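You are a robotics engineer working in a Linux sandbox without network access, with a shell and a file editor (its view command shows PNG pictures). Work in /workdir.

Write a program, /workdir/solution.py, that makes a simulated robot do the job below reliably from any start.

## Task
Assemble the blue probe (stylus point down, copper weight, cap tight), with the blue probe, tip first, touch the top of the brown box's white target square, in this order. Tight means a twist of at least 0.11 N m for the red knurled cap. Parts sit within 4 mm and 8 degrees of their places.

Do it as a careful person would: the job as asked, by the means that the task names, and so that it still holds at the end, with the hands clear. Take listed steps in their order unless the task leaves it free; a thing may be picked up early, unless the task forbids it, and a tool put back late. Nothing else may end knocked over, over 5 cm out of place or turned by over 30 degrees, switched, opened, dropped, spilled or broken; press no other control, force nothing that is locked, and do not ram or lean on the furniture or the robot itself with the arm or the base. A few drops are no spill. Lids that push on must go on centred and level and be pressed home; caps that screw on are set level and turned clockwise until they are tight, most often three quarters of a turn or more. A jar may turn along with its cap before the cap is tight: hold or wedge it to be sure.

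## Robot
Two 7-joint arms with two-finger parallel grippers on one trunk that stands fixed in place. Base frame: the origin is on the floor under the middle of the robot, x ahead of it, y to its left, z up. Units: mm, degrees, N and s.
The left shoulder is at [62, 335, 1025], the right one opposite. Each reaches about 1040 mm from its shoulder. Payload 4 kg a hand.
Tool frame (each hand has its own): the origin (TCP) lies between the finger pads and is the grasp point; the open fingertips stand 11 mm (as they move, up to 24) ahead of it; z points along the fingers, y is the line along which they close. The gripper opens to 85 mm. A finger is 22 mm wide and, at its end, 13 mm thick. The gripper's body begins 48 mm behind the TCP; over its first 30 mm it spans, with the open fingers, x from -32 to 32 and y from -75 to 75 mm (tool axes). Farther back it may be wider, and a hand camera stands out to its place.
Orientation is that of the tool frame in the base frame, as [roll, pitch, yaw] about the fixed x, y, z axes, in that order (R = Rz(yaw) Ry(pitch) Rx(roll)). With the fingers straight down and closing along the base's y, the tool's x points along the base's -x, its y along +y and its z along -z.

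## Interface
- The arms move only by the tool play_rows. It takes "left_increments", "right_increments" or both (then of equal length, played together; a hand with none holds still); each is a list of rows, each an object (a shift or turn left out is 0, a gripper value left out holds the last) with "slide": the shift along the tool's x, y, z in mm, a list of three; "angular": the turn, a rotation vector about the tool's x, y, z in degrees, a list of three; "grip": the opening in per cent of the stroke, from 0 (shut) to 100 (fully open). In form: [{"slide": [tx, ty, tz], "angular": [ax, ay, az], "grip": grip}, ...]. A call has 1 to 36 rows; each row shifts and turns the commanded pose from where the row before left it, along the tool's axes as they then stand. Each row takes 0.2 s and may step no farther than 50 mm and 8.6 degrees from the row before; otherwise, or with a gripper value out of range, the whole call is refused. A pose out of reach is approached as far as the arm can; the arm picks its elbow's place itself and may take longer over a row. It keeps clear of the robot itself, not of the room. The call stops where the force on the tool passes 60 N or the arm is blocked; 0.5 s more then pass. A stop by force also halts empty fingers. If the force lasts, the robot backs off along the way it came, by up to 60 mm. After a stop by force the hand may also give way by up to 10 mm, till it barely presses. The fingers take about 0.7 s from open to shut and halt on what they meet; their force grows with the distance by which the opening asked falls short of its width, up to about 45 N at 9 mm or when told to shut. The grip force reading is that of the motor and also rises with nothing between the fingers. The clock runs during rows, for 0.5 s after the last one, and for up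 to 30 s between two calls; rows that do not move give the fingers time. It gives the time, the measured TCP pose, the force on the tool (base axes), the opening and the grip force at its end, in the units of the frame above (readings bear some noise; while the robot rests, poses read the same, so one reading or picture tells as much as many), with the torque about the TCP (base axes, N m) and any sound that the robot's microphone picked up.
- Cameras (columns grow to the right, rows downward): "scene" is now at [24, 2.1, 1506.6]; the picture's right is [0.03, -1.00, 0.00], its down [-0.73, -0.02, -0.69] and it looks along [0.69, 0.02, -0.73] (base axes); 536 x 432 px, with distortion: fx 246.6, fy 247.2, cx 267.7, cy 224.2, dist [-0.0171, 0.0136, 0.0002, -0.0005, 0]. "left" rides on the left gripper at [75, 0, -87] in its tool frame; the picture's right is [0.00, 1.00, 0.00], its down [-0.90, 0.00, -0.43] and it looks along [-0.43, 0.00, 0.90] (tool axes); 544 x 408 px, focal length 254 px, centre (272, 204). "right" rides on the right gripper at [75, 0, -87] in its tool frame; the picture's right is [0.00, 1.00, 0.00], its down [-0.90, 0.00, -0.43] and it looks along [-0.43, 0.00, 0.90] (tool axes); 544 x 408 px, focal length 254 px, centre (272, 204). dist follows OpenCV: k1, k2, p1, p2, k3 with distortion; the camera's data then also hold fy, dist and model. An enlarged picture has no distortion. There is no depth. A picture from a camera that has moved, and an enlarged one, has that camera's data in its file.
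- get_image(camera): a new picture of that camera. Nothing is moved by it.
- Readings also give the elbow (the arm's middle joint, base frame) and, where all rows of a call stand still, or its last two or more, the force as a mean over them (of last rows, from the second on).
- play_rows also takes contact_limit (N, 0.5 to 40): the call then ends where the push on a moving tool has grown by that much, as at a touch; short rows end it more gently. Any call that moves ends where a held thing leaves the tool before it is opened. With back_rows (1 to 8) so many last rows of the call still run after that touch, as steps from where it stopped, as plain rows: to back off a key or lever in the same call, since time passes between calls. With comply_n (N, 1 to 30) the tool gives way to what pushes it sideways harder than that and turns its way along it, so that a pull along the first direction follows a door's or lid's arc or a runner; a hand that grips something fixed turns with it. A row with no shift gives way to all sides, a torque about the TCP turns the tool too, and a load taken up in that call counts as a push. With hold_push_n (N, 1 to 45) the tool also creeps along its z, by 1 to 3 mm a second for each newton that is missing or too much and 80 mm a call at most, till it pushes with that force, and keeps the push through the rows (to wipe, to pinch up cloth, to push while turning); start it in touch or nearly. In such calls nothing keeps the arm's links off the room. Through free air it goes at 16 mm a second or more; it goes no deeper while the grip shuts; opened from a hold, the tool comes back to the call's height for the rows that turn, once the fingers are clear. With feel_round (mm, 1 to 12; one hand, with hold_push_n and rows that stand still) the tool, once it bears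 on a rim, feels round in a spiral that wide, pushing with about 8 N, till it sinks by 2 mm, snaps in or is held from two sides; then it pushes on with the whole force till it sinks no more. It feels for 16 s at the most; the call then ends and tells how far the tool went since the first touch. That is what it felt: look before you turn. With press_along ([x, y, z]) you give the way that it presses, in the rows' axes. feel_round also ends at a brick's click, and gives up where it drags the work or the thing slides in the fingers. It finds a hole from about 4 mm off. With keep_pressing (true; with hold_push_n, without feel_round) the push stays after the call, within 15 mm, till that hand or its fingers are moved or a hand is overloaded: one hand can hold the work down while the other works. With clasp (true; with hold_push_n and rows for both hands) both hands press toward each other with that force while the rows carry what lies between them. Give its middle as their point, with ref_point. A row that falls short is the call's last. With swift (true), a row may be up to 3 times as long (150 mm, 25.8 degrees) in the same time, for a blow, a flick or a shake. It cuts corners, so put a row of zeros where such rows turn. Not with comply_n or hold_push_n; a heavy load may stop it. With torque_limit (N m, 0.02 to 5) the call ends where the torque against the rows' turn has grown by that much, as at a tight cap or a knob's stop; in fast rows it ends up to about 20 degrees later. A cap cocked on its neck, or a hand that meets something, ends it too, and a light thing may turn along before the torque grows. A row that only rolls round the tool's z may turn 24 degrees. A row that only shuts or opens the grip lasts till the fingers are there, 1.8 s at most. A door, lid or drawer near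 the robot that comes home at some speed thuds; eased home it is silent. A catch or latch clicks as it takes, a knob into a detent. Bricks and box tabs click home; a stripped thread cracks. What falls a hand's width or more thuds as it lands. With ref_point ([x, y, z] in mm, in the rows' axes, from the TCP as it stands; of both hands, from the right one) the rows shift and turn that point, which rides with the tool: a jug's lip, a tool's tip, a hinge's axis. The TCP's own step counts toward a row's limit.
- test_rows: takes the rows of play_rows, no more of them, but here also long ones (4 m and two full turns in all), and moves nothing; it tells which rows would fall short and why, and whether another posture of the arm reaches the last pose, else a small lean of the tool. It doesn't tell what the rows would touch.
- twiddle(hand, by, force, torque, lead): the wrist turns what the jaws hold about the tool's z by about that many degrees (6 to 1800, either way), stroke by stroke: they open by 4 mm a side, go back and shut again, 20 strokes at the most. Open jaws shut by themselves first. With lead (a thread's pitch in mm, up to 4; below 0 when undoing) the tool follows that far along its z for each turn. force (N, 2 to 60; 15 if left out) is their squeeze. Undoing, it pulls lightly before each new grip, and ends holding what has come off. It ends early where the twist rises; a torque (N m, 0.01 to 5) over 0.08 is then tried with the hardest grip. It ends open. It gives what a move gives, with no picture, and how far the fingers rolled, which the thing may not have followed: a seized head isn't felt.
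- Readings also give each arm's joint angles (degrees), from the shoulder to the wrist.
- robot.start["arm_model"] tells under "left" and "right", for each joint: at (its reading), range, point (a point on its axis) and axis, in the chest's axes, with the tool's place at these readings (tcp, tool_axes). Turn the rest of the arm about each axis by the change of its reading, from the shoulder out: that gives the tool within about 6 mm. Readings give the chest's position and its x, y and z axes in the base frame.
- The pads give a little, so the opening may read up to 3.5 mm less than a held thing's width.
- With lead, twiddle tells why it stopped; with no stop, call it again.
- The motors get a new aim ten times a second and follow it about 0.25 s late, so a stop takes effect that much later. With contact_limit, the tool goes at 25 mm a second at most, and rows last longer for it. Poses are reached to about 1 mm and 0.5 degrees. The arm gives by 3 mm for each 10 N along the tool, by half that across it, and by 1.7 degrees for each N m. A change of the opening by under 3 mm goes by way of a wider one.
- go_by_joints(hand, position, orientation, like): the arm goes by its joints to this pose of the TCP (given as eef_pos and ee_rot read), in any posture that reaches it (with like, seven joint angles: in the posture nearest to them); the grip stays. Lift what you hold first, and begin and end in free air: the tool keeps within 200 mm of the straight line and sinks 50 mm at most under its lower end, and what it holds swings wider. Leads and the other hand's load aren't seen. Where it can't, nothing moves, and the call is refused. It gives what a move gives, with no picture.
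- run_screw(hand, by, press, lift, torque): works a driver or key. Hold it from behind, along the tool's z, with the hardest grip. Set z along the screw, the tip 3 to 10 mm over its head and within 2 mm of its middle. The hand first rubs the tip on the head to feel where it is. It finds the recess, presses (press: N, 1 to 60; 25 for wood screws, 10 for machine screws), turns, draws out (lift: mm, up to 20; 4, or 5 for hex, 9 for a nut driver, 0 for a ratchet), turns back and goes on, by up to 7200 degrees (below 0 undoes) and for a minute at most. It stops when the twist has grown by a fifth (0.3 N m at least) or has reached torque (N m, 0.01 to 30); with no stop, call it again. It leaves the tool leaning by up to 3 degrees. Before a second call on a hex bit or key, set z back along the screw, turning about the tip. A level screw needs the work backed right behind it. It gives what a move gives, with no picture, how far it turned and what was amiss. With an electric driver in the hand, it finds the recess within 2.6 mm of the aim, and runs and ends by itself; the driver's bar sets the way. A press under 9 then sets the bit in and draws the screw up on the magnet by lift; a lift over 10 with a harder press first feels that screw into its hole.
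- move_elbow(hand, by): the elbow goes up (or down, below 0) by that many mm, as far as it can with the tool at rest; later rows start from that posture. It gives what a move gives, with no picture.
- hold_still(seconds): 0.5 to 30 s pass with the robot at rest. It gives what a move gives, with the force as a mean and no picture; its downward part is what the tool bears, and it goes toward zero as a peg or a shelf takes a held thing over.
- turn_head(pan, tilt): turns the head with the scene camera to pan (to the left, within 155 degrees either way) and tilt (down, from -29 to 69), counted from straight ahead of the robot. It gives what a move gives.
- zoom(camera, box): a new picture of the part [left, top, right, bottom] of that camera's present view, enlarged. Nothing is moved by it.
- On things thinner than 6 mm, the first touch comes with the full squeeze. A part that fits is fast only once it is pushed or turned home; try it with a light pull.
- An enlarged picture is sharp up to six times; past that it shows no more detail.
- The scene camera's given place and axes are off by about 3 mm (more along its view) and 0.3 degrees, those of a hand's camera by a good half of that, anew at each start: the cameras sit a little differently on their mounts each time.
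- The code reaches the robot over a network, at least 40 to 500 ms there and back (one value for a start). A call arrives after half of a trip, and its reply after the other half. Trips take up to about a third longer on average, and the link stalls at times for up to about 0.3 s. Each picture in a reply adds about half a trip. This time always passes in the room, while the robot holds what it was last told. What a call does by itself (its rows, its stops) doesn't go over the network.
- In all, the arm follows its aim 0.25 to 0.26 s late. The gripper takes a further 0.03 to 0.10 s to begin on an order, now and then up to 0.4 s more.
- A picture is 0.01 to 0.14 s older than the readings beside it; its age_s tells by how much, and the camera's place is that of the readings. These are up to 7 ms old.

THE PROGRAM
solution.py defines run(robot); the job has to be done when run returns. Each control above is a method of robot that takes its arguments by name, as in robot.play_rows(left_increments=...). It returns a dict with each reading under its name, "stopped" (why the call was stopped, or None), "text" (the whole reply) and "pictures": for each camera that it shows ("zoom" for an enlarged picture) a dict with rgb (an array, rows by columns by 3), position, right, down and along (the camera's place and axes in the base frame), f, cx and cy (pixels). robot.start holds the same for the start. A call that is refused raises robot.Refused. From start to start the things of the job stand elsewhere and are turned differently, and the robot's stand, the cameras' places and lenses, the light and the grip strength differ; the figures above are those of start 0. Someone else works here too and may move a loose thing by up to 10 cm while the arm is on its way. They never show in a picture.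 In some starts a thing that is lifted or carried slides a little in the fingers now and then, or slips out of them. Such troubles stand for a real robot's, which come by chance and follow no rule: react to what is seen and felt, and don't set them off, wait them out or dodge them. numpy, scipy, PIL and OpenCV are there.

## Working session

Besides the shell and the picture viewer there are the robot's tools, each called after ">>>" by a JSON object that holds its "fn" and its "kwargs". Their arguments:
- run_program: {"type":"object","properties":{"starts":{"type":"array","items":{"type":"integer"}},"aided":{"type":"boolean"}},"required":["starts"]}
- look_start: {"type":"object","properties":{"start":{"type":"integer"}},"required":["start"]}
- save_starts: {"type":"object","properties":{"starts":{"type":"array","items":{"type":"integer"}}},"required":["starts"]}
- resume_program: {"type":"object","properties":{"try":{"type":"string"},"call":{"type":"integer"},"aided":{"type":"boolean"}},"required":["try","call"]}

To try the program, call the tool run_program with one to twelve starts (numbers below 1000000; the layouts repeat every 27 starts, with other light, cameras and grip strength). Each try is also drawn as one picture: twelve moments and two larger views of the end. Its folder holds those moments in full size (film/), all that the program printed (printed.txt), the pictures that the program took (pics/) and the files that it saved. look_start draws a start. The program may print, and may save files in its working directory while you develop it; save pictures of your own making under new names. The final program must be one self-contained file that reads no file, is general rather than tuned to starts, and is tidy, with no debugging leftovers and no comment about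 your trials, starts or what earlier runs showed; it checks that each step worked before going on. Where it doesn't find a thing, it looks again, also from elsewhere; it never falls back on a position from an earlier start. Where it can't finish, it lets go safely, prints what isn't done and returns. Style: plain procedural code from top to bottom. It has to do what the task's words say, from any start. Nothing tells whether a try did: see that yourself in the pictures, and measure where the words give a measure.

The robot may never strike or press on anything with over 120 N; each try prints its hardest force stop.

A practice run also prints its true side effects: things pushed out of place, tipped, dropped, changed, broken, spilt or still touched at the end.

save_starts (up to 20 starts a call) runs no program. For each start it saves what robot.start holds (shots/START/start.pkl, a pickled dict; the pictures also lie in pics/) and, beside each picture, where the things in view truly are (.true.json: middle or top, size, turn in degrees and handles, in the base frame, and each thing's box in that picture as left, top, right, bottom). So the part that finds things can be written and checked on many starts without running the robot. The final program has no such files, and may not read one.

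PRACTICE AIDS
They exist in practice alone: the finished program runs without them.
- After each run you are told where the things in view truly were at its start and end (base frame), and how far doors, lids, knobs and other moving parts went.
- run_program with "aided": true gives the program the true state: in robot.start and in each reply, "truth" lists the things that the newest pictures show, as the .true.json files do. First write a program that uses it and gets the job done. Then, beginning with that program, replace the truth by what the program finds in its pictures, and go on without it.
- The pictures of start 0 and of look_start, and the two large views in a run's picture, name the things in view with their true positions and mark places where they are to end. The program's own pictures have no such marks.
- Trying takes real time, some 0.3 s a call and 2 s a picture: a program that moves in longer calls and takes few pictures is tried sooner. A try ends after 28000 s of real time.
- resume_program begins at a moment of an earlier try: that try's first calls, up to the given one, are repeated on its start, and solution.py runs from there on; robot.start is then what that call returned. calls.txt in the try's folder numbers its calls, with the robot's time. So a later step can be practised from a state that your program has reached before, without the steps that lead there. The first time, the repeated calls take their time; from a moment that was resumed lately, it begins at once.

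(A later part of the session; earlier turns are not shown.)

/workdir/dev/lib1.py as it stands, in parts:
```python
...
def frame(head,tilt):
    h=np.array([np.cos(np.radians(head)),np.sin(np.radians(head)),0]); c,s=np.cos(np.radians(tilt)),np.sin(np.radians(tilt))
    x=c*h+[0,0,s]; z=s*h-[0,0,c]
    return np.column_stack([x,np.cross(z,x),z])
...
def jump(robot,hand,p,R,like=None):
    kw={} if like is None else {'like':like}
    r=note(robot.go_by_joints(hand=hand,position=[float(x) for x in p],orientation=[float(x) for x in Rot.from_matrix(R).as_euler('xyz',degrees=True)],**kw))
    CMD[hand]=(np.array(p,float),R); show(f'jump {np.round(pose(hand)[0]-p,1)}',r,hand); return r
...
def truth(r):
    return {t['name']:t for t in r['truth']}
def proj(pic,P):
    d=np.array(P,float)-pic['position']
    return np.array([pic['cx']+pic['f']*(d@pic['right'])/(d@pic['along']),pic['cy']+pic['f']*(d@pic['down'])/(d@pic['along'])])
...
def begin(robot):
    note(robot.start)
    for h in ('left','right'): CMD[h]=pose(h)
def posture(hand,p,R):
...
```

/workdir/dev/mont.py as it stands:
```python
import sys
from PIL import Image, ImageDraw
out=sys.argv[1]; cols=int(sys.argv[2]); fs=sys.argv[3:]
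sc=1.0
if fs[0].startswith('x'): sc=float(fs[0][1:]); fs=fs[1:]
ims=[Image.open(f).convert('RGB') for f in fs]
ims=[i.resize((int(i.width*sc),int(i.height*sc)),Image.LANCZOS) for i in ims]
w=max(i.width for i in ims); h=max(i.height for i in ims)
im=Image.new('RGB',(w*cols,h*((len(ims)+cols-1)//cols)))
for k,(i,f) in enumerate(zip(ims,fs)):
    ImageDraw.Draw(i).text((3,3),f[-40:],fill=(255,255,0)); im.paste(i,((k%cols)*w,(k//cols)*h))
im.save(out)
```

```bash
cd /workdir/runs/011_start0; cut -c1-330 printed.txt | sed -n 1,14p; grep -A1 '^right err' printed.txt | cut -c1-130 | sed -n 4,24p;  python3 ../../dev/mont.py /workdir/pics/a.png 3 tight.png lifted.png lifted_h.png over.png touch_h.png back.png
```

```text
the twist at the wrist rose to the torque asked for ['stopped', 'text', 'clock', 'left_eef_pos', 'left_ee_rot', 'left_contact_force', 'left_mean force', 'left_torque', 'left_finger_gap', 'left_finger_force', 'left_joint angles', 'left_elbow', 'right_eef_pos', 'right_ee_rot', 'right_contact_force', 'right_mean force', 'right_torq
tw [610.4, 38.4, 936.1] [180.0, 0.4, -67.3] F [-0.5, 0.3, -0.8] T [0.03, 0.04, 0.01] gap 45.2 0.1 [23, 49, -12, 52, 9, 80, 35] ['fingers rolled: 91.0', 'strokes: 3', 'stopped: the twist at the wrist rose to the torque asked for']
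     [('copper weight', [610.0, 38.0, 894.0], -66.0, 1), ('red knurled cap', [610.0, 39.0, 916.0], -50.0, 1), ('blue probe', [610.0, 39.0, 879.0], -95.0, 1), ('white target square', [710.0, 216.0, 862.0], -132.0, 0)]
grip [610.1, 38.6, 936.0] [-179.8, 0.1, 32.9] F [-1.4, 2.0, 0.1] T [0.06, 0.08, 0.01] gap 30.8 44.5 [49, 56, 60, 54, -46, 90, -38] []
turn [610.2, 38.3, 936.0] [-179.6, 0.1, 31.4] F [0.0, 2.1, 0.3] T [0.06, 0.04, 0.32] gap 30.8 44.9 [49, 56, 59, 53, -45, 90, -37] []
      [0.17, 0.06, -0.26]
     [('copper weight', [611.0, 38.0, 894.0], -66.0, 1), ('red knurled cap', [610.0, 38.0, 916.0], -51.0, 1), ('blue probe', [610.0, 39.0, 879.0], -96.0, 1), ('white target square', [710.0, 216.0, 862.0], -132.0, 0)]
grip [610.3, 36.9, 935.9] [-179.6, 0.1, 30.9] F [-0.1, -0.7, -0.1] T [0.0, -0.02, -0.02] gap 50.4 0.1 [49, 56, 59, 53, -45, 90, -36] []
left err [-1.5 -0.8 -1.1] [ 0.1 -0.  -0. ] [608.8, 36.1, 974.8] [-179.5, 0.0, 30.9] F [0.0, 0.6, -0.8] T [-0.02, -0.02, -0.01] gap 50.4 0.1 [47, 54, 59, 48, -44, 95, -39] []
tight [('copper weight', [610.0, 38.0, 894.0], -66.0, 1), ('red knurled cap', [610.0, 39.0, 916.0], -51.0, 1), ('blue probe', [610.0, 39.0, 879.0], -95.0, 1), ('white target square', [710.0, 216.0, 862.0], -132.0, 0)]
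jump [-0.2  0.  -0.5] [273.8, 588.0, 1149.5] [179.8, 0.0, 50.2] F [-0.8, 0.2, -0.4] T [-0.02, 0.0, -0.03] gap 50.4 0.0 [-50, 3, 1, 85, 0, 93, 1] []
right err [ 1.5 -0.5 -0.8] [-0.1 -0.1  0. ] [606.2, 32.0, 981.5] [-178.6, -85.0, 48.6] F [0.5, -0.1, -1.7] T [0.0, -0.01, 0.0] gap 25.5 45.0 [16, 46, -5, 122, 32, -73, -3] []
lifted [('steel stylus', [612.0, 39.0, 935.0], -58.0, 1), ('copper weight', [612.0, 37.0, 984.0], -66.0, 1), ('red knurled cap', [612.0, 38.0, 1006.0], -51.0, 1), ('blue probe', [612.0, 38.0, 969.0], -95.0, 1), ('white target square', [710.0, 216.0, 862.0], -132.0, 0)]
lifted_h [('steel stylus', [612.0, 39.0, 935.0], -58.0, 1), ('copper weight', [612.0, 38.0, 984.0], -66.0, 1), ('red knurled cap', [612.0, 38.0, 1006.0], -51.0, 1), ('blue probe', [612.0, 38.0, 969.0], -95.0, 1), ('white target square', [710.0, 216.0, 862.0], -132.0, 0)]
right err [2.1 0.9 2. ] [-0.1 -0.1  0. ] [705.8, 210.4, 984.3] [-178.6, -85.0, 48.6] F [0.2, -0.1, -1.0] T [-0.01, 0.03, -0.01] ga
over [('steel stylus', [711.0, 218.0, 937.0], -58.0, 1), ('copper weight', [712.0, 216.0, 986.0], -66.0, 1), ('red knurled cap', [
right err [1.8 0.5 0.8] [-0.1 -0.1  0. ] [705.5, 210.0, 954.1] [-178.6, -85.0, 48.6] F [0.0, -0.4, -1.3] T [-0.04, 0.01, 0.0] gap 
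     [('steel stylus', [711.0, 217.0, 907.0], -58.0, 1), ('copper weight', [711.0, 216.0, 956.0], -66.0, 1), ('red knurled cap', [
right err [ 1.2  0.3 -0.1] [-0.1 -0.1  0. ] [704.9, 209.8, 951.2] [-178.6, -85.0, 48.6] F [0.0, -0.9, -1.2] T [-0.02, 0.0, 0.01] g
     [('steel stylus', [711.0, 217.0, 904.0], -58.0, 1), ('copper weight', [711.0, 216.0, 953.0], -66.0, 1), ('red knurled cap', [
right err [0.1 1.2 0.5] [-0.1 -0.1  0. ] [703.8, 210.7, 949.8] [-178.6, -85.0, 48.6] F [-0.3, -0.1, -2.1] T [-0.04, 0.02, 0.03] ga
     [('steel stylus', [710.0, 218.0, 903.0], -58.0, 1), ('copper weight', [710.0, 217.0, 952.0], -66.0, 1), ('red knurled cap', [
right err [0.2 1.  0.8] [-0.1 -0.1  0. ] [703.9, 210.5, 948.1] [-178.6, -85.0, 48.6] F [0.2, -0.1, -1.6] T [0.03, 0.03, 0.02] gap 
     [('steel stylus', [710.0, 218.0, 901.0], -58.0, 1), ('copper weight', [710.0, 217.0, 950.0], -66.0, 1), ('red knurled cap', [
right err [0.4 0.2 1.7] [-0.1 -0.1  0. ] [704.1, 209.7, 947.0] [-178.7, -85.0, 48.7] F [0.1, -0.3, -2.0] T [-0.03, 0.04, 0.01] gap
     [('steel stylus', [710.0, 217.0, 900.0], -58.0, 1), ('copper weight', [710.0, 215.0, 949.0], -66.0, 1), ('red knurled cap', [
right err [1.1 0.1 2.3] [ 0.  -0.1  0. ] [704.8, 209.6, 945.6] [-178.5, -85.1, 48.5] F [-0.1, -0.2, -0.7] T [0.03, -0.03, 0.02] ga
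     [('steel stylus', [710.0, 217.0, 900.0], -58.0, 0), ('copper weight', [710.0, 216.0, 949.0], -66.0, 1), ('red knurled cap', [
right err [-0.1  0.2  1. ] [-0.  -0.1 -0.1] [703.6, 209.7, 942.3] [-178.5, -85.0, 48.4] F [0.4, -0.4, -1.5] T [0.01, 0.01, -0.01] 
     [('steel stylus', [709.0, 217.0, 900.0], -58.0, 1), ('copper weight', [709.0, 216.0, 949.0], -66.0, 1), ('red knurled cap', [
right err [0.2 0.3 0.8] [-0.  -0.1  0. ] [703.9, 209.8, 940.1] [-178.5, -85.0, 48.5] F [0.6, 0.7, -0.1] T [-0.03, 0.0, 0.01] gap 2
     [('steel stylus', [709.0, 217.0, 900.0], -58.0, 1), ('copper weight', [709.0, 216.0, 949.0], -66.0, 1), ('red knurled cap', [
right err [ 0.  -0.1  0.5] [-0.  -0.1  0. ] [703.7, 209.4, 937.8] [-178.5, -85.0, 48.5] F [0.0, 0.0, 0.4] T [0.0, 0.0, 0.02] gap 2
     [('steel stylus', [709.0, 217.0, 900.0], -58.0, 1), ('copper weight', [709.0, 216.0, 949.0], -66.0, 1), ('red knurled cap', [
right err [ 0.  -0.7  0.7] [ 0.  -0.1  0. ] [703.7, 208.8, 936.0] [-178.4, -85.1, 48.4] F [0.1, 0.3, 0.3] T [0.03, 0.01, -0.02] ga
```

View /workdir/pics/a.png

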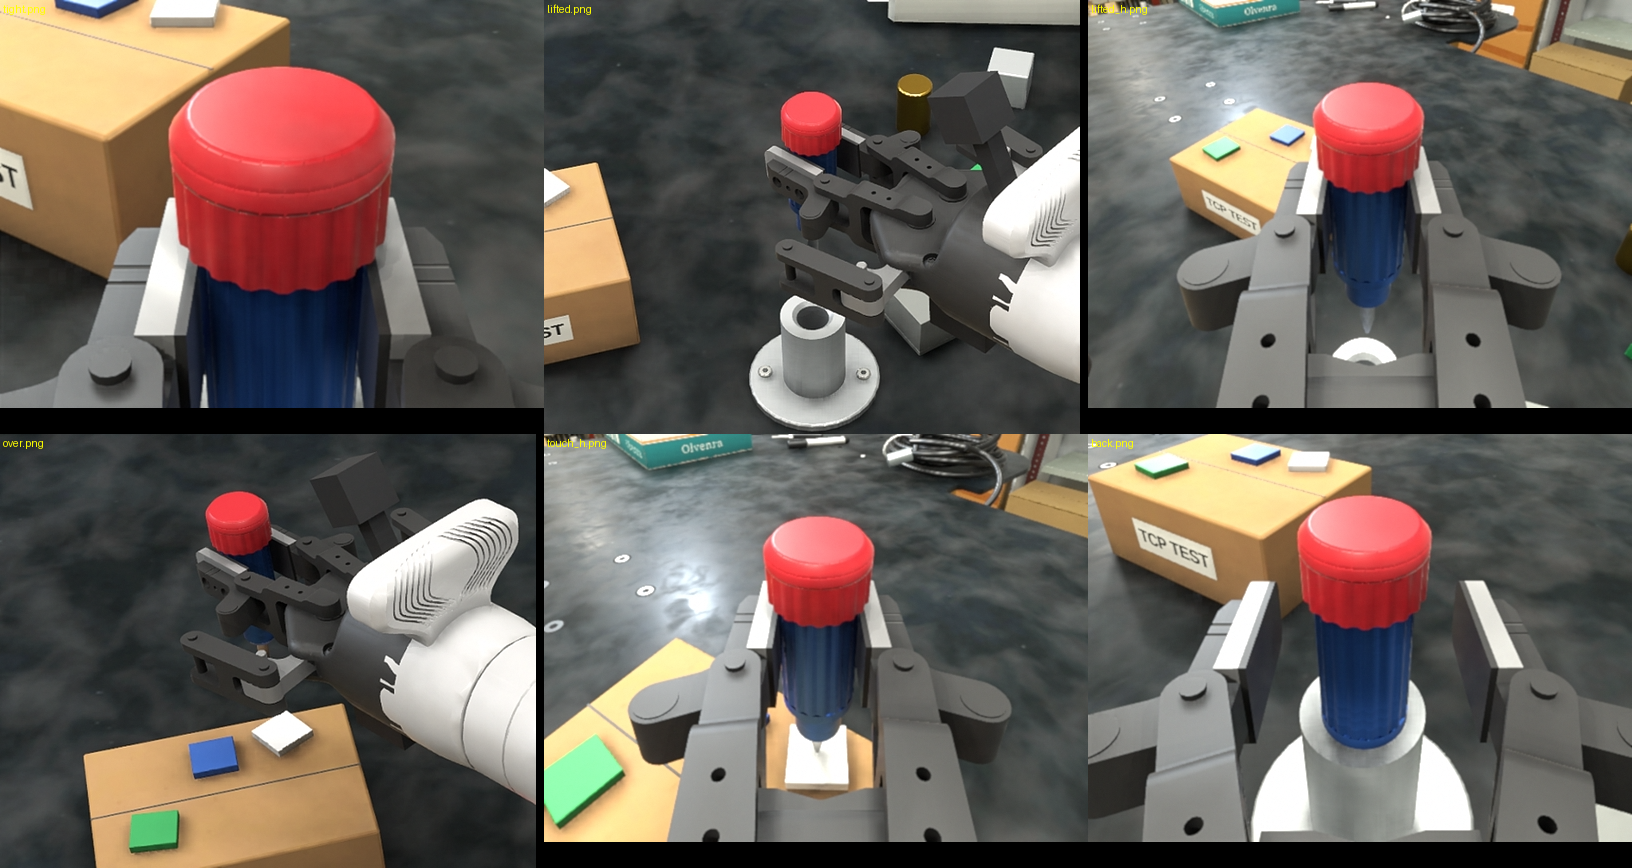

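```bash
cd /workdir; python3 - <<'E'
import json,pickle,numpy as np,sys
sys.path.insert(0,'dev'); from lib1 import proj
U=[]
for s in range(40):
    T={}
    for c in ['scene','left','right']:
        for t in json.load(open(f'shots/{s}/pics/000_{c}.true.json'))['things']: T[t['name']]=t
    sc=pickle.load(open(f'shots/{s}/start.pkl','rb'))['pictures']['scene']
    u=np.array([proj(sc,T[n]['centre']) for n in ['blue probe','steel stylus','copper weight','red knurled cap','white target square']])
    U.append(np.r_[u.min(0),u.max(0),sc['f']])
U=np.array(U); print(U.min(0),U.max(0), sc['rgb'].shape)
E
cat dev/lib1.py > solution.py; cat >> solution.py <<'E'
def run(robot):
    begin(robot)
    for h,s in (('right',-1),('left',1)):
        p,R=np.array([274,s*588,1150.]),frame(s*50,0)
        jump(robot,h,p,R,posture(h,p,R))
    tiles=[]; T={}
    for v in (116,224):
        for u in (67,201,335):
            r=robot.zoom(camera='scene',box=[u,v,u+134,v+108]); tiles.append(r['pictures']['zoom']); T.update(truth(r))
    print({k:v for k,v in tiles[0].items() if k!='rgb'},{k:v for k,v in tiles[4].items() if k!='rgb'})
    pickle.dump((tiles,T),open('tiles.pkl','wb'))
E
```

```text
[179.41697102 147.70409667 243.3833043  207.69291706 206.4       ] [296.69283935 219.08567309 344.15996492 269.2624536  278.8       ] (432, 536, 3)
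```

>>> {"fn": "run_program", "kwargs": {"starts": [0,1,2,3,4,5,6,7,8,9,10,11], "aided": true}}

```text
start 0: the program ran to its end; ended at 18 s after 8 calls; force stops 0; side effects: none; picture: runs/012_start0/film.png
truly, at the start (base frame, mm): steel stylus middle [663.0, -31.0, 839.0], turned -55.0 degrees; copper weight middle [693.0, -74.0, 844.0], turned -55.0 degrees; red knurled cap middle [658.0, 111.0, 809.0], turned -15.0 degrees; blue probe middle [610.0, 40.0, 879.0], turned -90.0 degrees; white target square middle [710.0, 216.0, 862.0], turned -132.0 degrees; green target square middle [630.0, 272.0, 862.0], turned -80.0 degrees
truly, at the end (base frame, mm): steel stylus middle [663.0, -31.0, 839.0], turned -55.0 degrees; copper weight middle [693.0, -74.0, 844.0], turned -55.0 degrees; red knurled cap middle [658.0, 111.0, 809.0], turned -15.0 degrees; blue probe middle [610.0, 40.0, 879.0], turned -90.0 degrees; white target square middle [710.0, 216.0, 862.0], turned -132.0 degrees
jump [-0.4 -0.1  0. ] [273.6, -588.1, 1150.0] [-179.9, 0.1, -49.8] F [0.8, -0.1, 0.0] T [-0.02, 0.0, -0.01] gap 85.1 0.0 [-47, 3, 4, 84, 0, 93, 1] []
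jump [-0.2 -0.1  0.4] [273.8, 587.9, 1150.4] [179.9, 0.0, 50.1] F [0.3, 0.4, 0.2] T [-0.01, -0.02, 0.01] gap 85.0 0.0 [-45, 3, 6, 85, 0, 93, 1] []
{'position': array([  24. ,    2.1, 1506.6]), 'right': array([ 0.027 , -0.9996,  0.    ]), 'down': array([-0.7265, -0.0197, -0.6869]), 'along': array([ 0.6866,  0.0186, -0.7268]), 'f': 980.5, 'cx': 801.3, 'cy': 432.8, 'age_s': 0.052} {'position': array([  24. ,    2.1, 1506.6]), 'right': array([ 0.027 , -0.9996,  0.    ]), 'down': array([-0.7265, -0.0197, -0.6869]), 'along': array([ 0.6866,  0.0186, -0.7268]), 'f': 982.9, 'cx': 266.5, 'cy': 2.2, 'age_s': 0.029}

start 1: the program ran to its end; ended at 18 s after 8 calls; force stops 0; side effects: none; picture: runs/012_start1/film.png
truly, at the start (base frame, mm): steel stylus middle [547.0, 30.0, 839.0], turned -119.0 degrees; copper weight middle [521.0, -16.0, 844.0], turned -119.0 degrees; red knurled cap middle [758.0, 77.0, 809.0], turned 33.0 degrees; blue probe middle [636.0, 57.0, 879.0], turned -135.0 degrees; white target square middle [727.0, 188.0, 866.0], turned -140.0 degrees; grey stylus rack middle [534.0, 7.0, 818.0], turned -119.0 degrees; red test square middle [569.0, -293.0, 809.0], turned -37.0 degrees; green test triangle middle [682.0, -135.0, 807.0], turned -25.0 degrees; grey sample tray middle [619.0, -301.0, 810.0], turned -45.0 degrees; blue test disc middle [668.0, -308.0, 810.0], turned -45.0 degrees; brass test cylinder middle [764.0, -156.0, 820.0], turned -45.0 degrees; aluminium gauge cube middle [742.0, -233.0, 815.0], turned -57.0 degrees; green target square middle [727.0, 214.0, 862.0], turned -144.0 degrees; blue target square middle [735.0, 152.0, 862.0], turned -136.0 degrees
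truly, at the end (base frame, mm): steel stylus middle [547.0, 30.0, 839.0], turned -119.0 degrees; copper weight middle [521.0, -16.0, 844.0], turned -119.0 degrees; red knurled cap middle [758.0, 77.0, 809.0], turned 33.0 degrees; blue probe middle [636.0, 57.0, 879.0], turned -135.0 degrees; white target square middle [727.0, 188.0, 866.0], turned -140.0 degrees
jump [ 0.  -0.2  0.1] [274.0, -588.2, 1150.1] [-179.9, 0.0, -50.0] F [-0.6, -0.5, 1.3] T [0.0, 0.01, 0.01] gap 85.1 0.0 [-44, 3, 7, 85, 0, 93, 1] []
jump [-0.3 -0.1  0.6] [273.7, 587.9, 1150.6] [179.8, 0.1, 50.0] F [0.0, -0.5, 0.7] T [0.01, -0.02, 0.03] gap 84.9 0.0 [-56, 3, -6, 84, 0, 93, 0] []
{'position': array([  20.5,   18.3, 1496.9]), 'right': array([ 0.2314, -0.9729,  0.    ]), 'down': array([-0.7577, -0.1802, -0.6272]), 'along': array([ 0.6102,  0.1452, -0.7788]), 'f': 1038.0, 'cx': 801.3, 'cy': 432.8, 'age_s': 0.048} {'position': array([  20.5,   18.3, 1496.9]), 'right': array([ 0.2314, -0.9729,  0.    ]), 'down': array([-0.7577, -0.1802, -0.6272]), 'along': array([ 0.6102,  0.1452, -0.7788]), 'f': 1041.2, 'cx': 266.4, 'cy': 2.1, 'age_s': 0.025}

start 2: the program ran to its end; ended at 18 s after 8 calls; force stops 0; side effects: none; picture: runs/012_start2/film.png
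truly, at the start (base frame, mm): steel stylus middle [342.0, 331.0, 839.0], turned -73.0 degrees; copper weight middle [358.0, 280.0, 844.0], turned -73.0 degrees; red knurled cap middle [501.0, 245.0, 809.0], turned 49.0 degrees; blue probe middle [368.0, 424.0, 879.0], turned -45.0 degrees; white target square middle [366.0, 555.0, 862.0], turned 98.0 degrees; green target square middle [269.0, 582.0, 862.0], turned -40.0 degrees; blue target square middle [327.0, 603.0, 862.0], turned -33.0 degrees; brown test box middle [316.0, 578.0, 830.0], turned -32.0 degrees; grey stylus rack middle [350.0, 305.0, 818.0], turned -73.0 degrees; green test triangle middle [559.0, 470.0, 807.0], turned 65.0 degrees; brass test cylinder middle [580.0, 551.0, 820.0], turned 45.0 degrees
truly, at the end (base frame, mm): steel stylus middle [342.0, 331.0, 839.0], turned -73.0 degrees; copper weight middle [358.0, 280.0, 844.0], turned -73.0 degrees; red knurled cap middle [501.0, 245.0, 809.0], turned 49.0 degrees; blue probe middle [368.0, 424.0, 879.0], turned -45.0 degrees; white target square middle [366.0, 555.0, 862.0], turned 98.0 degrees; green target square middle [269.0, 582.0, 862.0], turned -40.0 degrees; blue target square middle [327.0, 603.0, 862.0], turned -33.0 degrees; brown test box middle [316.0, 578.0, 830.0], turned -32.0 degrees; grey stylus rack middle [350.0, 305.0, 818.0], turned -73.0 degrees
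jump [ 0.4 -0.2  0.1] [274.4, -588.2, 1150.1] [180.0, 0.0, -50.1] F [0.0, -0.7, 0.1] T [0.0, 0.02, 0.0] gap 85.4 0.0 [-40, 3, 11, 85, 0, 93, 1] []
jump [0.1 0.4 0. ] [274.1, 588.4, 1150.0] [-179.9, 0.0, 50.2] F [0.1, 0.4, -1.6] T [0.01, 0.0, 0.02] gap 85.2 0.1 [-40, 3, 11, 85, 0, 93, 1] []
{'position': array([   9.7,   31.7, 1496.3]), 'right': array([ 0.4344, -0.9007,  0.    ]), 'down': array([-0.7314, -0.3527, -0.5837]), 'along': array([ 0.5258,  0.2535, -0.8119]), 'f': 915.1, 'cx': 801.4, 'cy': 432.9, 'age_s': 0.126} {'position': array([   9.6,   31.7, 1496.3]), 'right': array([ 0.4343, -0.9007,  0.    ]), 'down': array([-0.7314, -0.3527, -0.5837]), 'along': array([ 0.5258,  0.2535, -0.8119]), 'f': 916.8, 'cx': 266.5, 'cy': 2.1, 'age_s': 0.109}

start 3: the program ran to its end; ended at 18 s after 8 calls; force stops 0; side effects: none; picture: runs/012_start3/film.png
truly, at the start (base frame, mm): steel stylus middle [579.0, -42.0, 839.0], turned -140.0 degrees; copper weight middle [538.0, -76.0, 844.0], turned -140.0 degrees; red knurled cap middle [658.0, -38.0, 809.0], turned 131.0 degrees; blue probe middle [636.0, 57.0, 879.0], turned -135.0 degrees; white target square middle [730.0, 210.0, 862.0], turned -49.0 degrees; red test square middle [569.0, -293.0, 809.0], turned -37.0 degrees; grey stylus rack middle [558.0, -59.0, 818.0], turned -140.0 degrees; grey sample tray middle [619.0, -300.0, 810.0], turned -45.0 degrees
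truly, at the end (base frame, mm): steel stylus middle [579.0, -42.0, 839.0], turned -140.0 degrees; copper weight middle [538.0, -76.0, 844.0], turned -140.0 degrees; red knurled cap middle [658.0, -38.0, 809.0], turned 131.0 degrees; blue probe middle [636.0, 57.0, 879.0], turned -135.0 degrees; white target square middle [730.0, 210.0, 862.0], turned -49.0 degrees
jump [-0.2  0.   0.1] [273.8, -588.0, 1150.1] [179.9, 0.1, -49.9] F [-0.2, -0.7, -1.3] T [0.02, -0.02, 0.0] gap 85.0 0.1 [-46, 3, 5, 85, 0, 93, 1] []
jump [-0.2  0.2  0.1] [273.8, 588.2, 1150.1] [-180.0, -0.1, 49.8] F [-0.5, -1.1, -0.7] T [-0.01, -0.02, 0.02] gap 85.1 0.1 [-40, 2, 11, 85, 0, 93, 1] []
{'position': array([  21.9,   12.4, 1504.8]), 'right': array([ 0.1571, -0.9876,  0.    ]), 'down': array([-0.7327, -0.1165, -0.6705]), 'along': array([ 0.6622,  0.1053, -0.7419]), 'f': 1037.5, 'cx': 801.3, 'cy': 432.8, 'age_s': 0.045} {'position': array([  21.9,   12.4, 1504.8]), 'right': array([ 0.1571, -0.9876,  0.    ]), 'down': array([-0.7327, -0.1165, -0.6705]), 'along': array([ 0.6622,  0.1053, -0.7419]), 'f': 1040.7, 'cx': 266.4, 'cy': 2.1, 'age_s': 0.046}

start 4: the program ran to its end; ended at 18 s after 8 calls; force stops 0; side effects: none; picture: runs/012_start4/film.png
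truly, at the start (base frame, mm): steel stylus middle [490.0, 49.0, 839.0], turned -146.0 degrees; copper weight middle [446.0, 19.0, 844.0], turned -146.0 degrees; red knurled cap middle [553.0, -80.0, 809.0], turned 86.0 degrees; blue probe middle [566.0, 57.0, 879.0], turned -135.0 degrees; white target square middle [699.0, 248.0, 862.0], turned 138.0 degrees; grey stylus rack middle [467.0, 34.0, 818.0], turned -146.0 degrees; blue target square middle [669.0, 204.0, 862.0], turned -149.0 degrees; red test square middle [499.0, -293.0, 809.0], turned -37.0 degrees; green test triangle middle [611.0, -134.0, 807.0], turned -25.0 degrees; green target square middle [675.0, 266.0, 862.0], turned -157.0 degrees; brown test box middle [651.0, 225.0, 830.0], turned -149.0 degrees; grey sample tray middle [548.0, -300.0, 810.0], turned -45.0 degrees; blue test disc middle [598.0, -307.0, 810.0], turned -45.0 degrees; brass test cylinder middle [693.0, -155.0, 820.0], turned -45.0 degrees; aluminium gauge cube middle [672.0, -233.0, 815.0], turned -57.0 degrees; black stop button middle [686.0, -389.0, 877.0], slid to -0.0 (shut 0.0, open 4.0)
truly, at the end (base frame, mm): steel stylus middle [490.0, 49.0, 839.0], turned -146.0 degrees; copper weight middle [446.0, 19.0, 844.0], turned -146.0 degrees; red knurled cap middle [553.0, -80.0, 809.0], turned 86.0 degrees; blue probe middle [566.0, 57.0, 879.0], turned -135.0 degrees; white target square middle [699.0, 248.0, 862.0], turned 138.0 degrees
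truly, parts that move: black stop button slides from 0 (shut) to 4 (open) mm: -0 at the start, -0 to -0 on the way, -0 at the end
jump [0.  0.2 0.1] [274.0, -587.8, 1150.1] [-179.8, 0.1, -49.7] F [0.8, -0.3, 0.5] T [0.01, -0.01, 0.03] gap 85.3 0.1 [-42, 3, 9, 85, -1, 93, 2] []
jump [-0.1 -0.3  0.3] [273.9, 587.7, 1150.3] [-180.0, -0.2, 49.9] F [-0.2, -0.1, 0.9] T [-0.02, 0.01, -0.04] gap 85.4 0.1 [-46, 3, 5, 85, 0, 92, 1] []
{'position': array([  19.4,    1.9, 1499.7]), 'right': array([ 0.0257, -0.9997,  0.    ]), 'down': array([-0.7843, -0.0202, -0.62  ]), 'along': array([ 0.6198,  0.0159, -0.7846]), 'f': 952.5, 'cx': 801.4, 'cy': 432.9, 'age_s': 0.043} {'position': array([  19.4,    1.9, 1499.7]), 'right': array([ 0.0257, -0.9997,  0.    ]), 'down': array([-0.7843, -0.0201, -0.62  ]), 'along': array([ 0.6198,  0.0159, -0.7846]), 'f': 954.4, 'cx': 266.5, 'cy': 2.2, 'age_s': 0.033}

start 5: the program ran to its end; ended at 18 s after 8 calls; force stops 0; side effects: none; picture: runs/012_start5/film.png
truly, at the start (base frame, mm): steel stylus middle [537.0, -32.0, 839.0], turned -125.0 degrees; copper weight middle [507.0, -76.0, 844.0], turned -125.0 degrees; red knurled cap middle [637.0, -76.0, 809.0], turned 45.0 degrees; blue probe middle [560.0, 40.0, 879.0], turned -90.0 degrees; white target square middle [629.0, 237.0, 865.0], turned -67.0 degrees; grey stylus rack middle [521.0, -55.0, 818.0], turned -125.0 degrees; green test triangle middle [727.0, -63.0, 807.0], turned 20.0 degrees
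truly, at the end (base frame, mm): steel stylus middle [537.0, -32.0, 839.0], turned -125.0 degrees; copper weight middle [507.0, -76.0, 844.0], turned -125.0 degrees; red knurled cap middle [637.0, -76.0, 809.0], turned 45.0 degrees; blue probe middle [560.0, 40.0, 879.0], turned -90.0 degrees; white target square middle [629.0, 237.0, 865.0], turned -67.0 degrees
jump [0.  0.3 0. ] [274.0, -587.7, 1150.0] [-179.9, 0.0, -50.0] F [0.7, -0.2, 0.6] T [0.04, -0.01, 0.05] gap 85.4 0.1 [-49, 3, 2, 84, 0, 93, 1] []
jump [-0.7  0.   0.1] [273.3, 588.0, 1150.1] [-179.9, -0.2, 49.8] F [-0.4, -0.9, -0.3] T [0.03, 0.0, -0.01] gap 85.2 0.0 [-51, 3, -1, 85, 0, 92, 1] []
{'position': array([  21.4,    7. , 1502.9]), 'right': array([ 0.0905, -0.9959,  0.    ]), 'down': array([-0.7549, -0.0686, -0.6522]), 'along': array([ 0.6496,  0.059 , -0.758 ]), 'f': 923.1, 'cx': 801.4, 'cy': 432.9, 'age_s': 0.041} {'position': array([  21.4,    7. , 1502.9]), 'right': array([ 0.0905, -0.9959,  0.    ]), 'down': array([-0.7549, -0.0686, -0.6522]), 'along': array([ 0.6496,  0.059 , -0.758 ]), 'f': 924.8, 'cx': 266.5, 'cy': 2.1, 'age_s': 0.02}

start 6: the program ran to its end; ended at 18 s after 8 calls; force stops 0; side effects: none; picture: runs/012_start6/film.png
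truly, at the start (base frame, mm): steel stylus middle [629.0, -38.0, 839.0], turned -134.0 degrees; copper weight middle [592.0, -76.0, 844.0], turned -134.0 degrees; red knurled cap middle [444.0, -56.0, 809.0], turned -75.0 degrees; blue probe middle [566.0, -14.0, 879.0], turned -135.0 degrees; white target square middle [758.0, 160.0, 862.0], turned -96.0 degrees; green test triangle middle [611.0, -205.0, 807.0], turned -25.0 degrees; red test square middle [499.0, -364.0, 809.0], turned -37.0 degrees; grey stylus rack middle [610.0, -58.0, 818.0], turned -134.0 degrees; grey sample tray middle [548.0, -371.0, 810.0], turned -45.0 degrees; brass test cylinder middle [693.0, -226.0, 820.0], turned -45.0 degrees; blue test disc middle [598.0, -378.0, 810.0], turned -45.0 degrees; aluminium gauge cube middle [672.0, -304.0, 815.0], turned -57.0 degrees
truly, at the end (base frame, mm): steel stylus middle [629.0, -38.0, 839.0], turned -134.0 degrees; copper weight middle [592.0, -76.0, 844.0], turned -134.0 degrees; red knurled cap middle [444.0, -56.0, 809.0], turned -75.0 degrees; blue probe middle [566.0, -14.0, 879.0], turned -135.0 degrees; white target square middle [758.0, 160.0, 862.0], turned -96.0 degrees
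jump [-0.4 -0.4 -0.1] [273.6, -588.4, 1149.9] [-179.8, 0.1, -49.8] F [-0.5, 0.8, 0.6] T [-0.01, 0.0, -0.01] gap 85.2 0.0 [-42, 3, 10, 85, -1, 93, 2] []
jump [0.1 0.1 0.4] [274.1, 588.1, 1150.4] [179.8, 0.0, 49.8] F [0.3, 0.3, -1.0] T [0.0, 0.01, 0.0] gap 85.1 0.2 [-43, 3, 8, 85, -1, 93, 2] []
{'position': array([  19.7,    9.9, 1500.9]), 'right': array([ 0.1288, -0.9917,  0.    ]), 'down': array([-0.7677, -0.0997, -0.633 ]), 'along': array([ 0.6277,  0.0816, -0.7741]), 'f': 859.0, 'cx': 801.9, 'cy': 433.3, 'age_s': 0.035} {'position': array([  19.7,    9.9, 1500.9]), 'right': array([ 0.1288, -0.9917,  0.    ]), 'down': array([-0.7677, -0.0997, -0.633 ]), 'along': array([ 0.6277,  0.0816, -0.7741]), 'f': 859.0, 'cx': 266.5, 'cy': 2.1, 'age_s': 0.025}

start 7: the program ran to its end; ended at 18 s after 8 calls; force stops 0; side effects: none; picture: runs/012_start7/film.png
truly, at the start (base frame, mm): steel stylus middle [561.0, 59.0, 839.0], turned -106.0 degrees; copper weight middle [547.0, 8.0, 844.0], turned -106.0 degrees; red knurled cap middle [753.0, 197.0, 809.0], turned 26.0 degrees; blue probe middle [660.0, 140.0, 879.0], turned -90.0 degrees; white target square middle [601.0, 277.0, 862.0], turned -75.0 degrees; green target square middle [594.0, 364.0, 862.0], turned -101.0 degrees; blue target square middle [642.0, 323.0, 862.0], turned -93.0 degrees; brown test box middle [615.0, 321.0, 830.0], turned -93.0 degrees; grey stylus rack middle [554.0, 33.0, 818.0], turned -106.0 degrees
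truly, at the end (base frame, mm): steel stylus middle [561.0, 59.0, 839.0], turned -106.0 degrees; copper weight middle [547.0, 8.0, 844.0], turned -106.0 degrees; red knurled cap middle [753.0, 197.0, 809.0], turned 26.0 degrees; blue probe middle [660.0, 140.0, 879.0], turned -90.0 degrees; white target square middle [601.0, 277.0, 862.0], turned -75.0 degrees
jump [ 0.4 -0.4  0.1] [274.4, -588.4, 1150.1] [-179.9, 0.1, -49.9] F [1.1, -0.5, 0.1] T [-0.04, 0.02, 0.03] gap 85.1 0.0 [-41, 3, 10, 85, -1, 93, 1] []
jump [-0.1 -0.2  0.1] [273.9, 587.8, 1150.1] [-179.9, 0.2, 50.2] F [-0.6, -0.2, 0.1] T [-0.01, 0.0, 0.02] gap 85.2 0.0 [-49, 3, 2, 84, 0, 93, 0] []
{'position': array([  23.4,   13.2, 1507.3]), 'right': array([ 0.1646, -0.9864,  0.    ]), 'down': array([-0.7107, -0.1186, -0.6934]), 'along': array([ 0.6839,  0.1141, -0.7206]), 'f': 999.7, 'cx': 801.4, 'cy': 432.9, 'age_s': 0.032} {'position': array([  23.4,   13.2, 1507.3]), 'right': array([ 0.1646, -0.9864,  0.    ]), 'down': array([-0.7107, -0.1186, -0.6934]), 'along': array([ 0.6839,  0.1141, -0.7206]), 'f': 1002.2, 'cx': 266.4, 'cy': 2.1, 'age_s': 0.049}

start 8: the program ran to its end; ended at 19 s after 8 calls; force stops 0; side effects: none; picture: runs/012_start8/film.png
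truly, at the start (base frame, mm): steel stylus middle [711.0, 26.0, 839.0], turned -145.0 degrees; copper weight middle [668.0, -4.0, 844.0], turned -145.0 degrees; red knurled cap middle [567.0, 70.0, 809.0], turned 146.0 degrees; blue probe middle [636.0, 57.0, 879.0], turned -135.0 degrees; white target square middle [796.0, 257.0, 862.0], turned -64.0 degrees; red test square middle [569.0, -293.0, 809.0], turned -37.0 degrees; grey sample tray middle [619.0, -300.0, 810.0], turned -45.0 degrees; green test triangle middle [682.0, -134.0, 807.0], turned -25.0 degrees; blue test disc middle [668.0, -307.0, 810.0], turned -45.0 degrees
truly, at the end (base frame, mm): steel stylus middle [711.0, 26.0, 839.0], turned -145.0 degrees; copper weight middle [668.0, -4.0, 844.0], turned -145.0 degrees; red knurled cap middle [567.0, 70.0, 809.0], turned 146.0 degrees; blue probe middle [636.0, 57.0, 879.0], turned -135.0 degrees; white target square middle [796.0, 257.0, 862.0], turned -64.0 degrees
jump [-0.1 -0.2  0.1] [273.9, -588.2, 1150.1] [179.8, 0.0, -50.1] F [-0.1, -0.2, 0.0] T [-0.03, -0.03, -0.01] gap 85.0 0.1 [-46, 3, 5, 85, 0, 93, 1] []
jump [-0.3 -0.2 -0.2] [273.7, 587.8, 1149.8] [179.8, 0.0, 50.0] F [0.0, -0.2, 0.7] T [0.08, 0.01, 0.04] gap 85.0 0.0 [-49, 3, 2, 85, 0, 93, 1] []
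{'position': array([  24. ,    9.8, 1507.6]), 'right': array([ 0.1216, -0.9926,  0.    ]), 'down': array([-0.7126, -0.0873, -0.6962]), 'along': array([ 0.691 ,  0.0847, -0.7179]), 'f': 918.4, 'cx': 801.6, 'cy': 433.1, 'age_s': 0.029} {'position': array([  24. ,    9.8, 1507.6]), 'right': array([ 0.1216, -0.9926,  0.    ]), 'down': array([-0.7126, -0.0873, -0.6962]), 'along': array([ 0.691 ,  0.0847, -0.7179]), 'f': 919.5, 'cx': 266.5, 'cy': 2.1, 'age_s': 0.035}

start 9: the program ran to its end; ended at 18 s after 8 calls; force stops 0; side effects: none; picture: runs/012_start9/film.png
truly, at the start (base frame, mm): steel stylus middle [484.0, -73.0, 839.0], turned -146.0 degrees; copper weight middle [440.0, -103.0, 844.0], turned -146.0 degrees; red knurled cap middle [576.0, 86.0, 809.0], turned 132.0 degrees; blue probe middle [566.0, -14.0, 879.0], turned -135.0 degrees; white target square middle [717.0, 50.0, 862.0], turned 122.0 degrees; grey stylus rack middle [462.0, -88.0, 818.0], turned -146.0 degrees; red test square middle [499.0, -364.0, 809.0], turned -37.0 degrees; green test triangle middle [611.0, -205.0, 807.0], turned -25.0 degrees; grey sample tray middle [548.0, -371.0, 810.0], turned -45.0 degrees; blue test disc middle [598.0, -378.0, 810.0], turned -45.0 degrees; aluminium gauge cube middle [672.0, -304.0, 815.0], turned -57.0 degrees; brass test cylinder middle [693.0, -226.0, 820.0], turned -45.0 degrees; green target square middle [742.0, 90.0, 862.0], turned -151.0 degrees; white reset button middle [633.0, -512.0, 877.0], slid to -0.0 (shut 0.0, open 4.0); blue target square middle [742.0, 28.0, 862.0], turned -143.0 degrees
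truly, at the end (base frame, mm): steel stylus middle [484.0, -73.0, 839.0], turned -146.0 degrees; copper weight middle [440.0, -103.0, 844.0], turned -146.0 degrees; red knurled cap middle [576.0, 86.0, 809.0], turned 132.0 degrees; blue probe middle [566.0, -14.0, 879.0], turned -135.0 degrees; white target square middle [717.0, 50.0, 862.0], turned 122.0 degrees
truly, parts that move: white reset button slides from 0 (shut) to 4 (open) mm: -0 at the start, -0 to -0 on the way, -0 at the end
jump [-0.3  0.1  0.4] [273.7, -587.9, 1150.4] [179.9, -0.2, -49.9] F [0.4, 0.0, -0.2] T [0.01, 0.0, 0.0] gap 85.4 0.0 [-54, 3, -4, 84, 0, 92, 0] []
jump [-0.1  0.  -0.2] [273.9, 588.0, 1149.8] [180.0, 0.0, 50.0] F [0.4, 0.2, -1.0] T [-0.02, 0.04, -0.02] gap 85.4 0.1 [-44, 3, 7, 85, 0, 93, 1] []
{'position': array([   6.6,   19.9, 1488.4]), 'right': array([ 0.3028, -0.9531,  0.    ]), 'down': array([-0.8322, -0.2644, -0.4874]), 'along': array([ 0.4645,  0.1476, -0.8732]), 'f': 913.0, 'cx': 801.4, 'cy': 432.9, 'age_s': 0.045} {'position': array([   6.6,   19.9, 1488.4]), 'right': array([ 0.3027, -0.9531,  0.    ]), 'down': array([-0.8322, -0.2644, -0.4874]), 'along': array([ 0.4645,  0.1476, -0.8732]), 'f': 914.8, 'cx': 266.5, 'cy': 2.1, 'age_s': 0.049}

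start 10: the program ran to its end; ended at 17 s after 8 calls; force stops 0; side effects: none; picture: runs/012_start10/film.png
truly, at the start (base frame, mm): steel stylus middle [716.0, -51.0, 839.0], turned -12.0 degrees; copper weight middle [733.0, -132.0, 807.0], turned -21.0 degrees; red knurled cap middle [578.0, 23.0, 809.0], turned 72.0 degrees; blue probe middle [651.0, 71.0, 879.0], turned -45.0 degrees; white target square middle [521.0, 257.0, 866.0], turned 130.0 degrees; green target square middle [506.0, 244.0, 862.0], turned -63.0 degrees; blue target square middle [568.0, 242.0, 862.0], turned -55.0 degrees; brown test box middle [548.0, 222.0, 830.0], turned -54.0 degrees; grey stylus rack middle [742.0, -56.0, 818.0], turned -12.0 degrees
truly, at the end (base frame, mm): steel stylus middle [716.0, -51.0, 839.0], turned -12.0 degrees; copper weight middle [733.0, -132.0, 807.0], turned -21.0 degrees; red knurled cap middle [578.0, 23.0, 809.0], turned 72.0 degrees; blue probe middle [651.0, 71.0, 879.0], turned -45.0 degrees; white target square middle [521.0, 257.0, 866.0], turned 130.0 degrees
jump [0.1 0.  0. ] [274.1, -588.0, 1150.0] [179.9, 0.0, -49.8] F [-0.2, 0.2, 0.1] T [-0.02, 0.01, 0.03] gap 85.1 0.0 [-44, 3, 7, 85, 0, 93, 1] []
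jump [-0.2 -0.2  0. ] [273.8, 587.8, 1150.0] [179.8, 0.1, 50.1] F [0.1, 0.1, 0.2] T [0.0, 0.02, -0.01] gap 85.3 0.1 [-48, 3, 3, 84, 0, 93, 1] []
{'position': array([  23. ,   10.9, 1506.1]), 'right': array([ 0.1366, -0.9906,  0.    ]), 'down': array([-0.7239, -0.0998, -0.6826]), 'along': array([ 0.6762,  0.0933, -0.7308]), 'f': 928.7, 'cx': 801.4, 'cy': 432.9, 'age_s': 0.019} {'position': array([  23. ,   10.9, 1506.1]), 'right': array([ 0.1366, -0.9906,  0.    ]), 'down': array([-0.7239, -0.0998, -0.6826]), 'along': array([ 0.6762,  0.0933, -0.7308]), 'f': 930.3, 'cx': 266.5, 'cy': 2.1, 'age_s': 0.025}

start 11: the program ran to its end; ended at 21 s after 8 calls; force stops 0; side effects: none; picture: runs/012_start11/film.png
truly, at the start (base frame, mm): steel stylus middle [572.0, 46.0, 839.0], turned -76.0 degrees; copper weight middle [585.0, -5.0, 844.0], turned -76.0 degrees; red knurled cap middle [611.0, 118.0, 809.0], turned -180.0 degrees; blue probe middle [660.0, 90.0, 879.0], turned -90.0 degrees; white target square middle [677.0, 345.0, 865.0], turned 167.0 degrees; grey stylus rack middle [578.0, 20.0, 818.0], turned -76.0 degrees
truly, at the end (base frame, mm): steel stylus middle [572.0, 46.0, 839.0], turned -76.0 degrees; copper weight middle [585.0, -5.0, 844.0], turned -76.0 degrees; red knurled cap middle [611.0, 118.0, 809.0], turned -180.0 degrees; blue probe middle [660.0, 90.0, 879.0], turned -90.0 degrees; white target square middle [677.0, 345.0, 865.0], turned 167.0 degrees
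jump [-0.4 -0.6  0.1] [273.6, -588.6, 1150.1] [-179.8, -0.1, -50.2] F [-0.6, 0.6, -0.5] T [-0.03, 0.0, 0.01] gap 85.1 0.0 [-45, 3, 6, 85, 0, 92, 1] []
jump [-0.1 -0.5 -0.1] [273.9, 587.5, 1149.9] [179.9, 0.0, 49.9] F [-0.2, 0.6, -0.2] T [0.03, -0.02, -0.01] gap 85.2 0.2 [-40, 3, 11, 85, -1, 93, 1] []
{'position': array([  22.5,   17.4, 1507.2]), 'right': array([ 0.2159, -0.9764,  0.    ]), 'down': array([-0.704 , -0.1557, -0.693 ]), 'along': array([ 0.6766,  0.1496, -0.721 ]), 'f': 980.4, 'cx': 801.3, 'cy': 432.8, 'age_s': 0.137} {'position': array([  22.5,   17.4, 1507.2]), 'right': array([ 0.2159, -0.9764,  0.    ]), 'down': array([-0.704 , -0.1557, -0.693 ]), 'along': array([ 0.6766,  0.1496, -0.721 ]), 'f': 982.8, 'cx': 266.5, 'cy': 2.2, 'age_s': 0.109}
```

```bash
cd /workdir; cat > dev/mos.py <<'E'
import pickle,numpy as np,cv2
def stitch(tiles):
    f=np.mean([t['f'] for t in tiles])
    lo=np.min([[-t['cx']*f/t['f'],-t['cy']*f/t['f']] for t in tiles],0)
    hi=np.max([[(t['rgb'].shape[1]-t['cx'])*f/t['f'],(t['rgb'].shape[0]-t['cy'])*f/t['f']] for t in tiles],0)
    size=tuple(int(x) for x in hi-lo); rgb=np.zeros((size[1],size[0],3),np.uint8)
    for t in tiles:
        k=f/t['f']; M=np.array([[k,0,-k*t['cx']-lo[0]],[0,k,-k*t['cy']-lo[1]]])
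        cv2.warpAffine(t['rgb'],M,size,rgb,borderMode=cv2.BORDER_TRANSPARENT)
    return dict(tiles[0],rgb=rgb,f=f,cx=-lo[0],cy=-lo[1])
if __name__=='__main__':
    from PIL import Image
    for s in range(12):
        tiles,T=pickle.load(open(f'/workdir/runs/012_start{s}/tiles.pkl','rb'))
        Image.fromarray(stitch(tiles)['rgb']).save(f'/workdir/pics/mos{s}.png')
E
python3 dev/mos.py; python3 dev/mont.py pics/a.png 2 x0.55 pics/mos{1,2,6,7,8,10}.png
```

```text
(no output)
```

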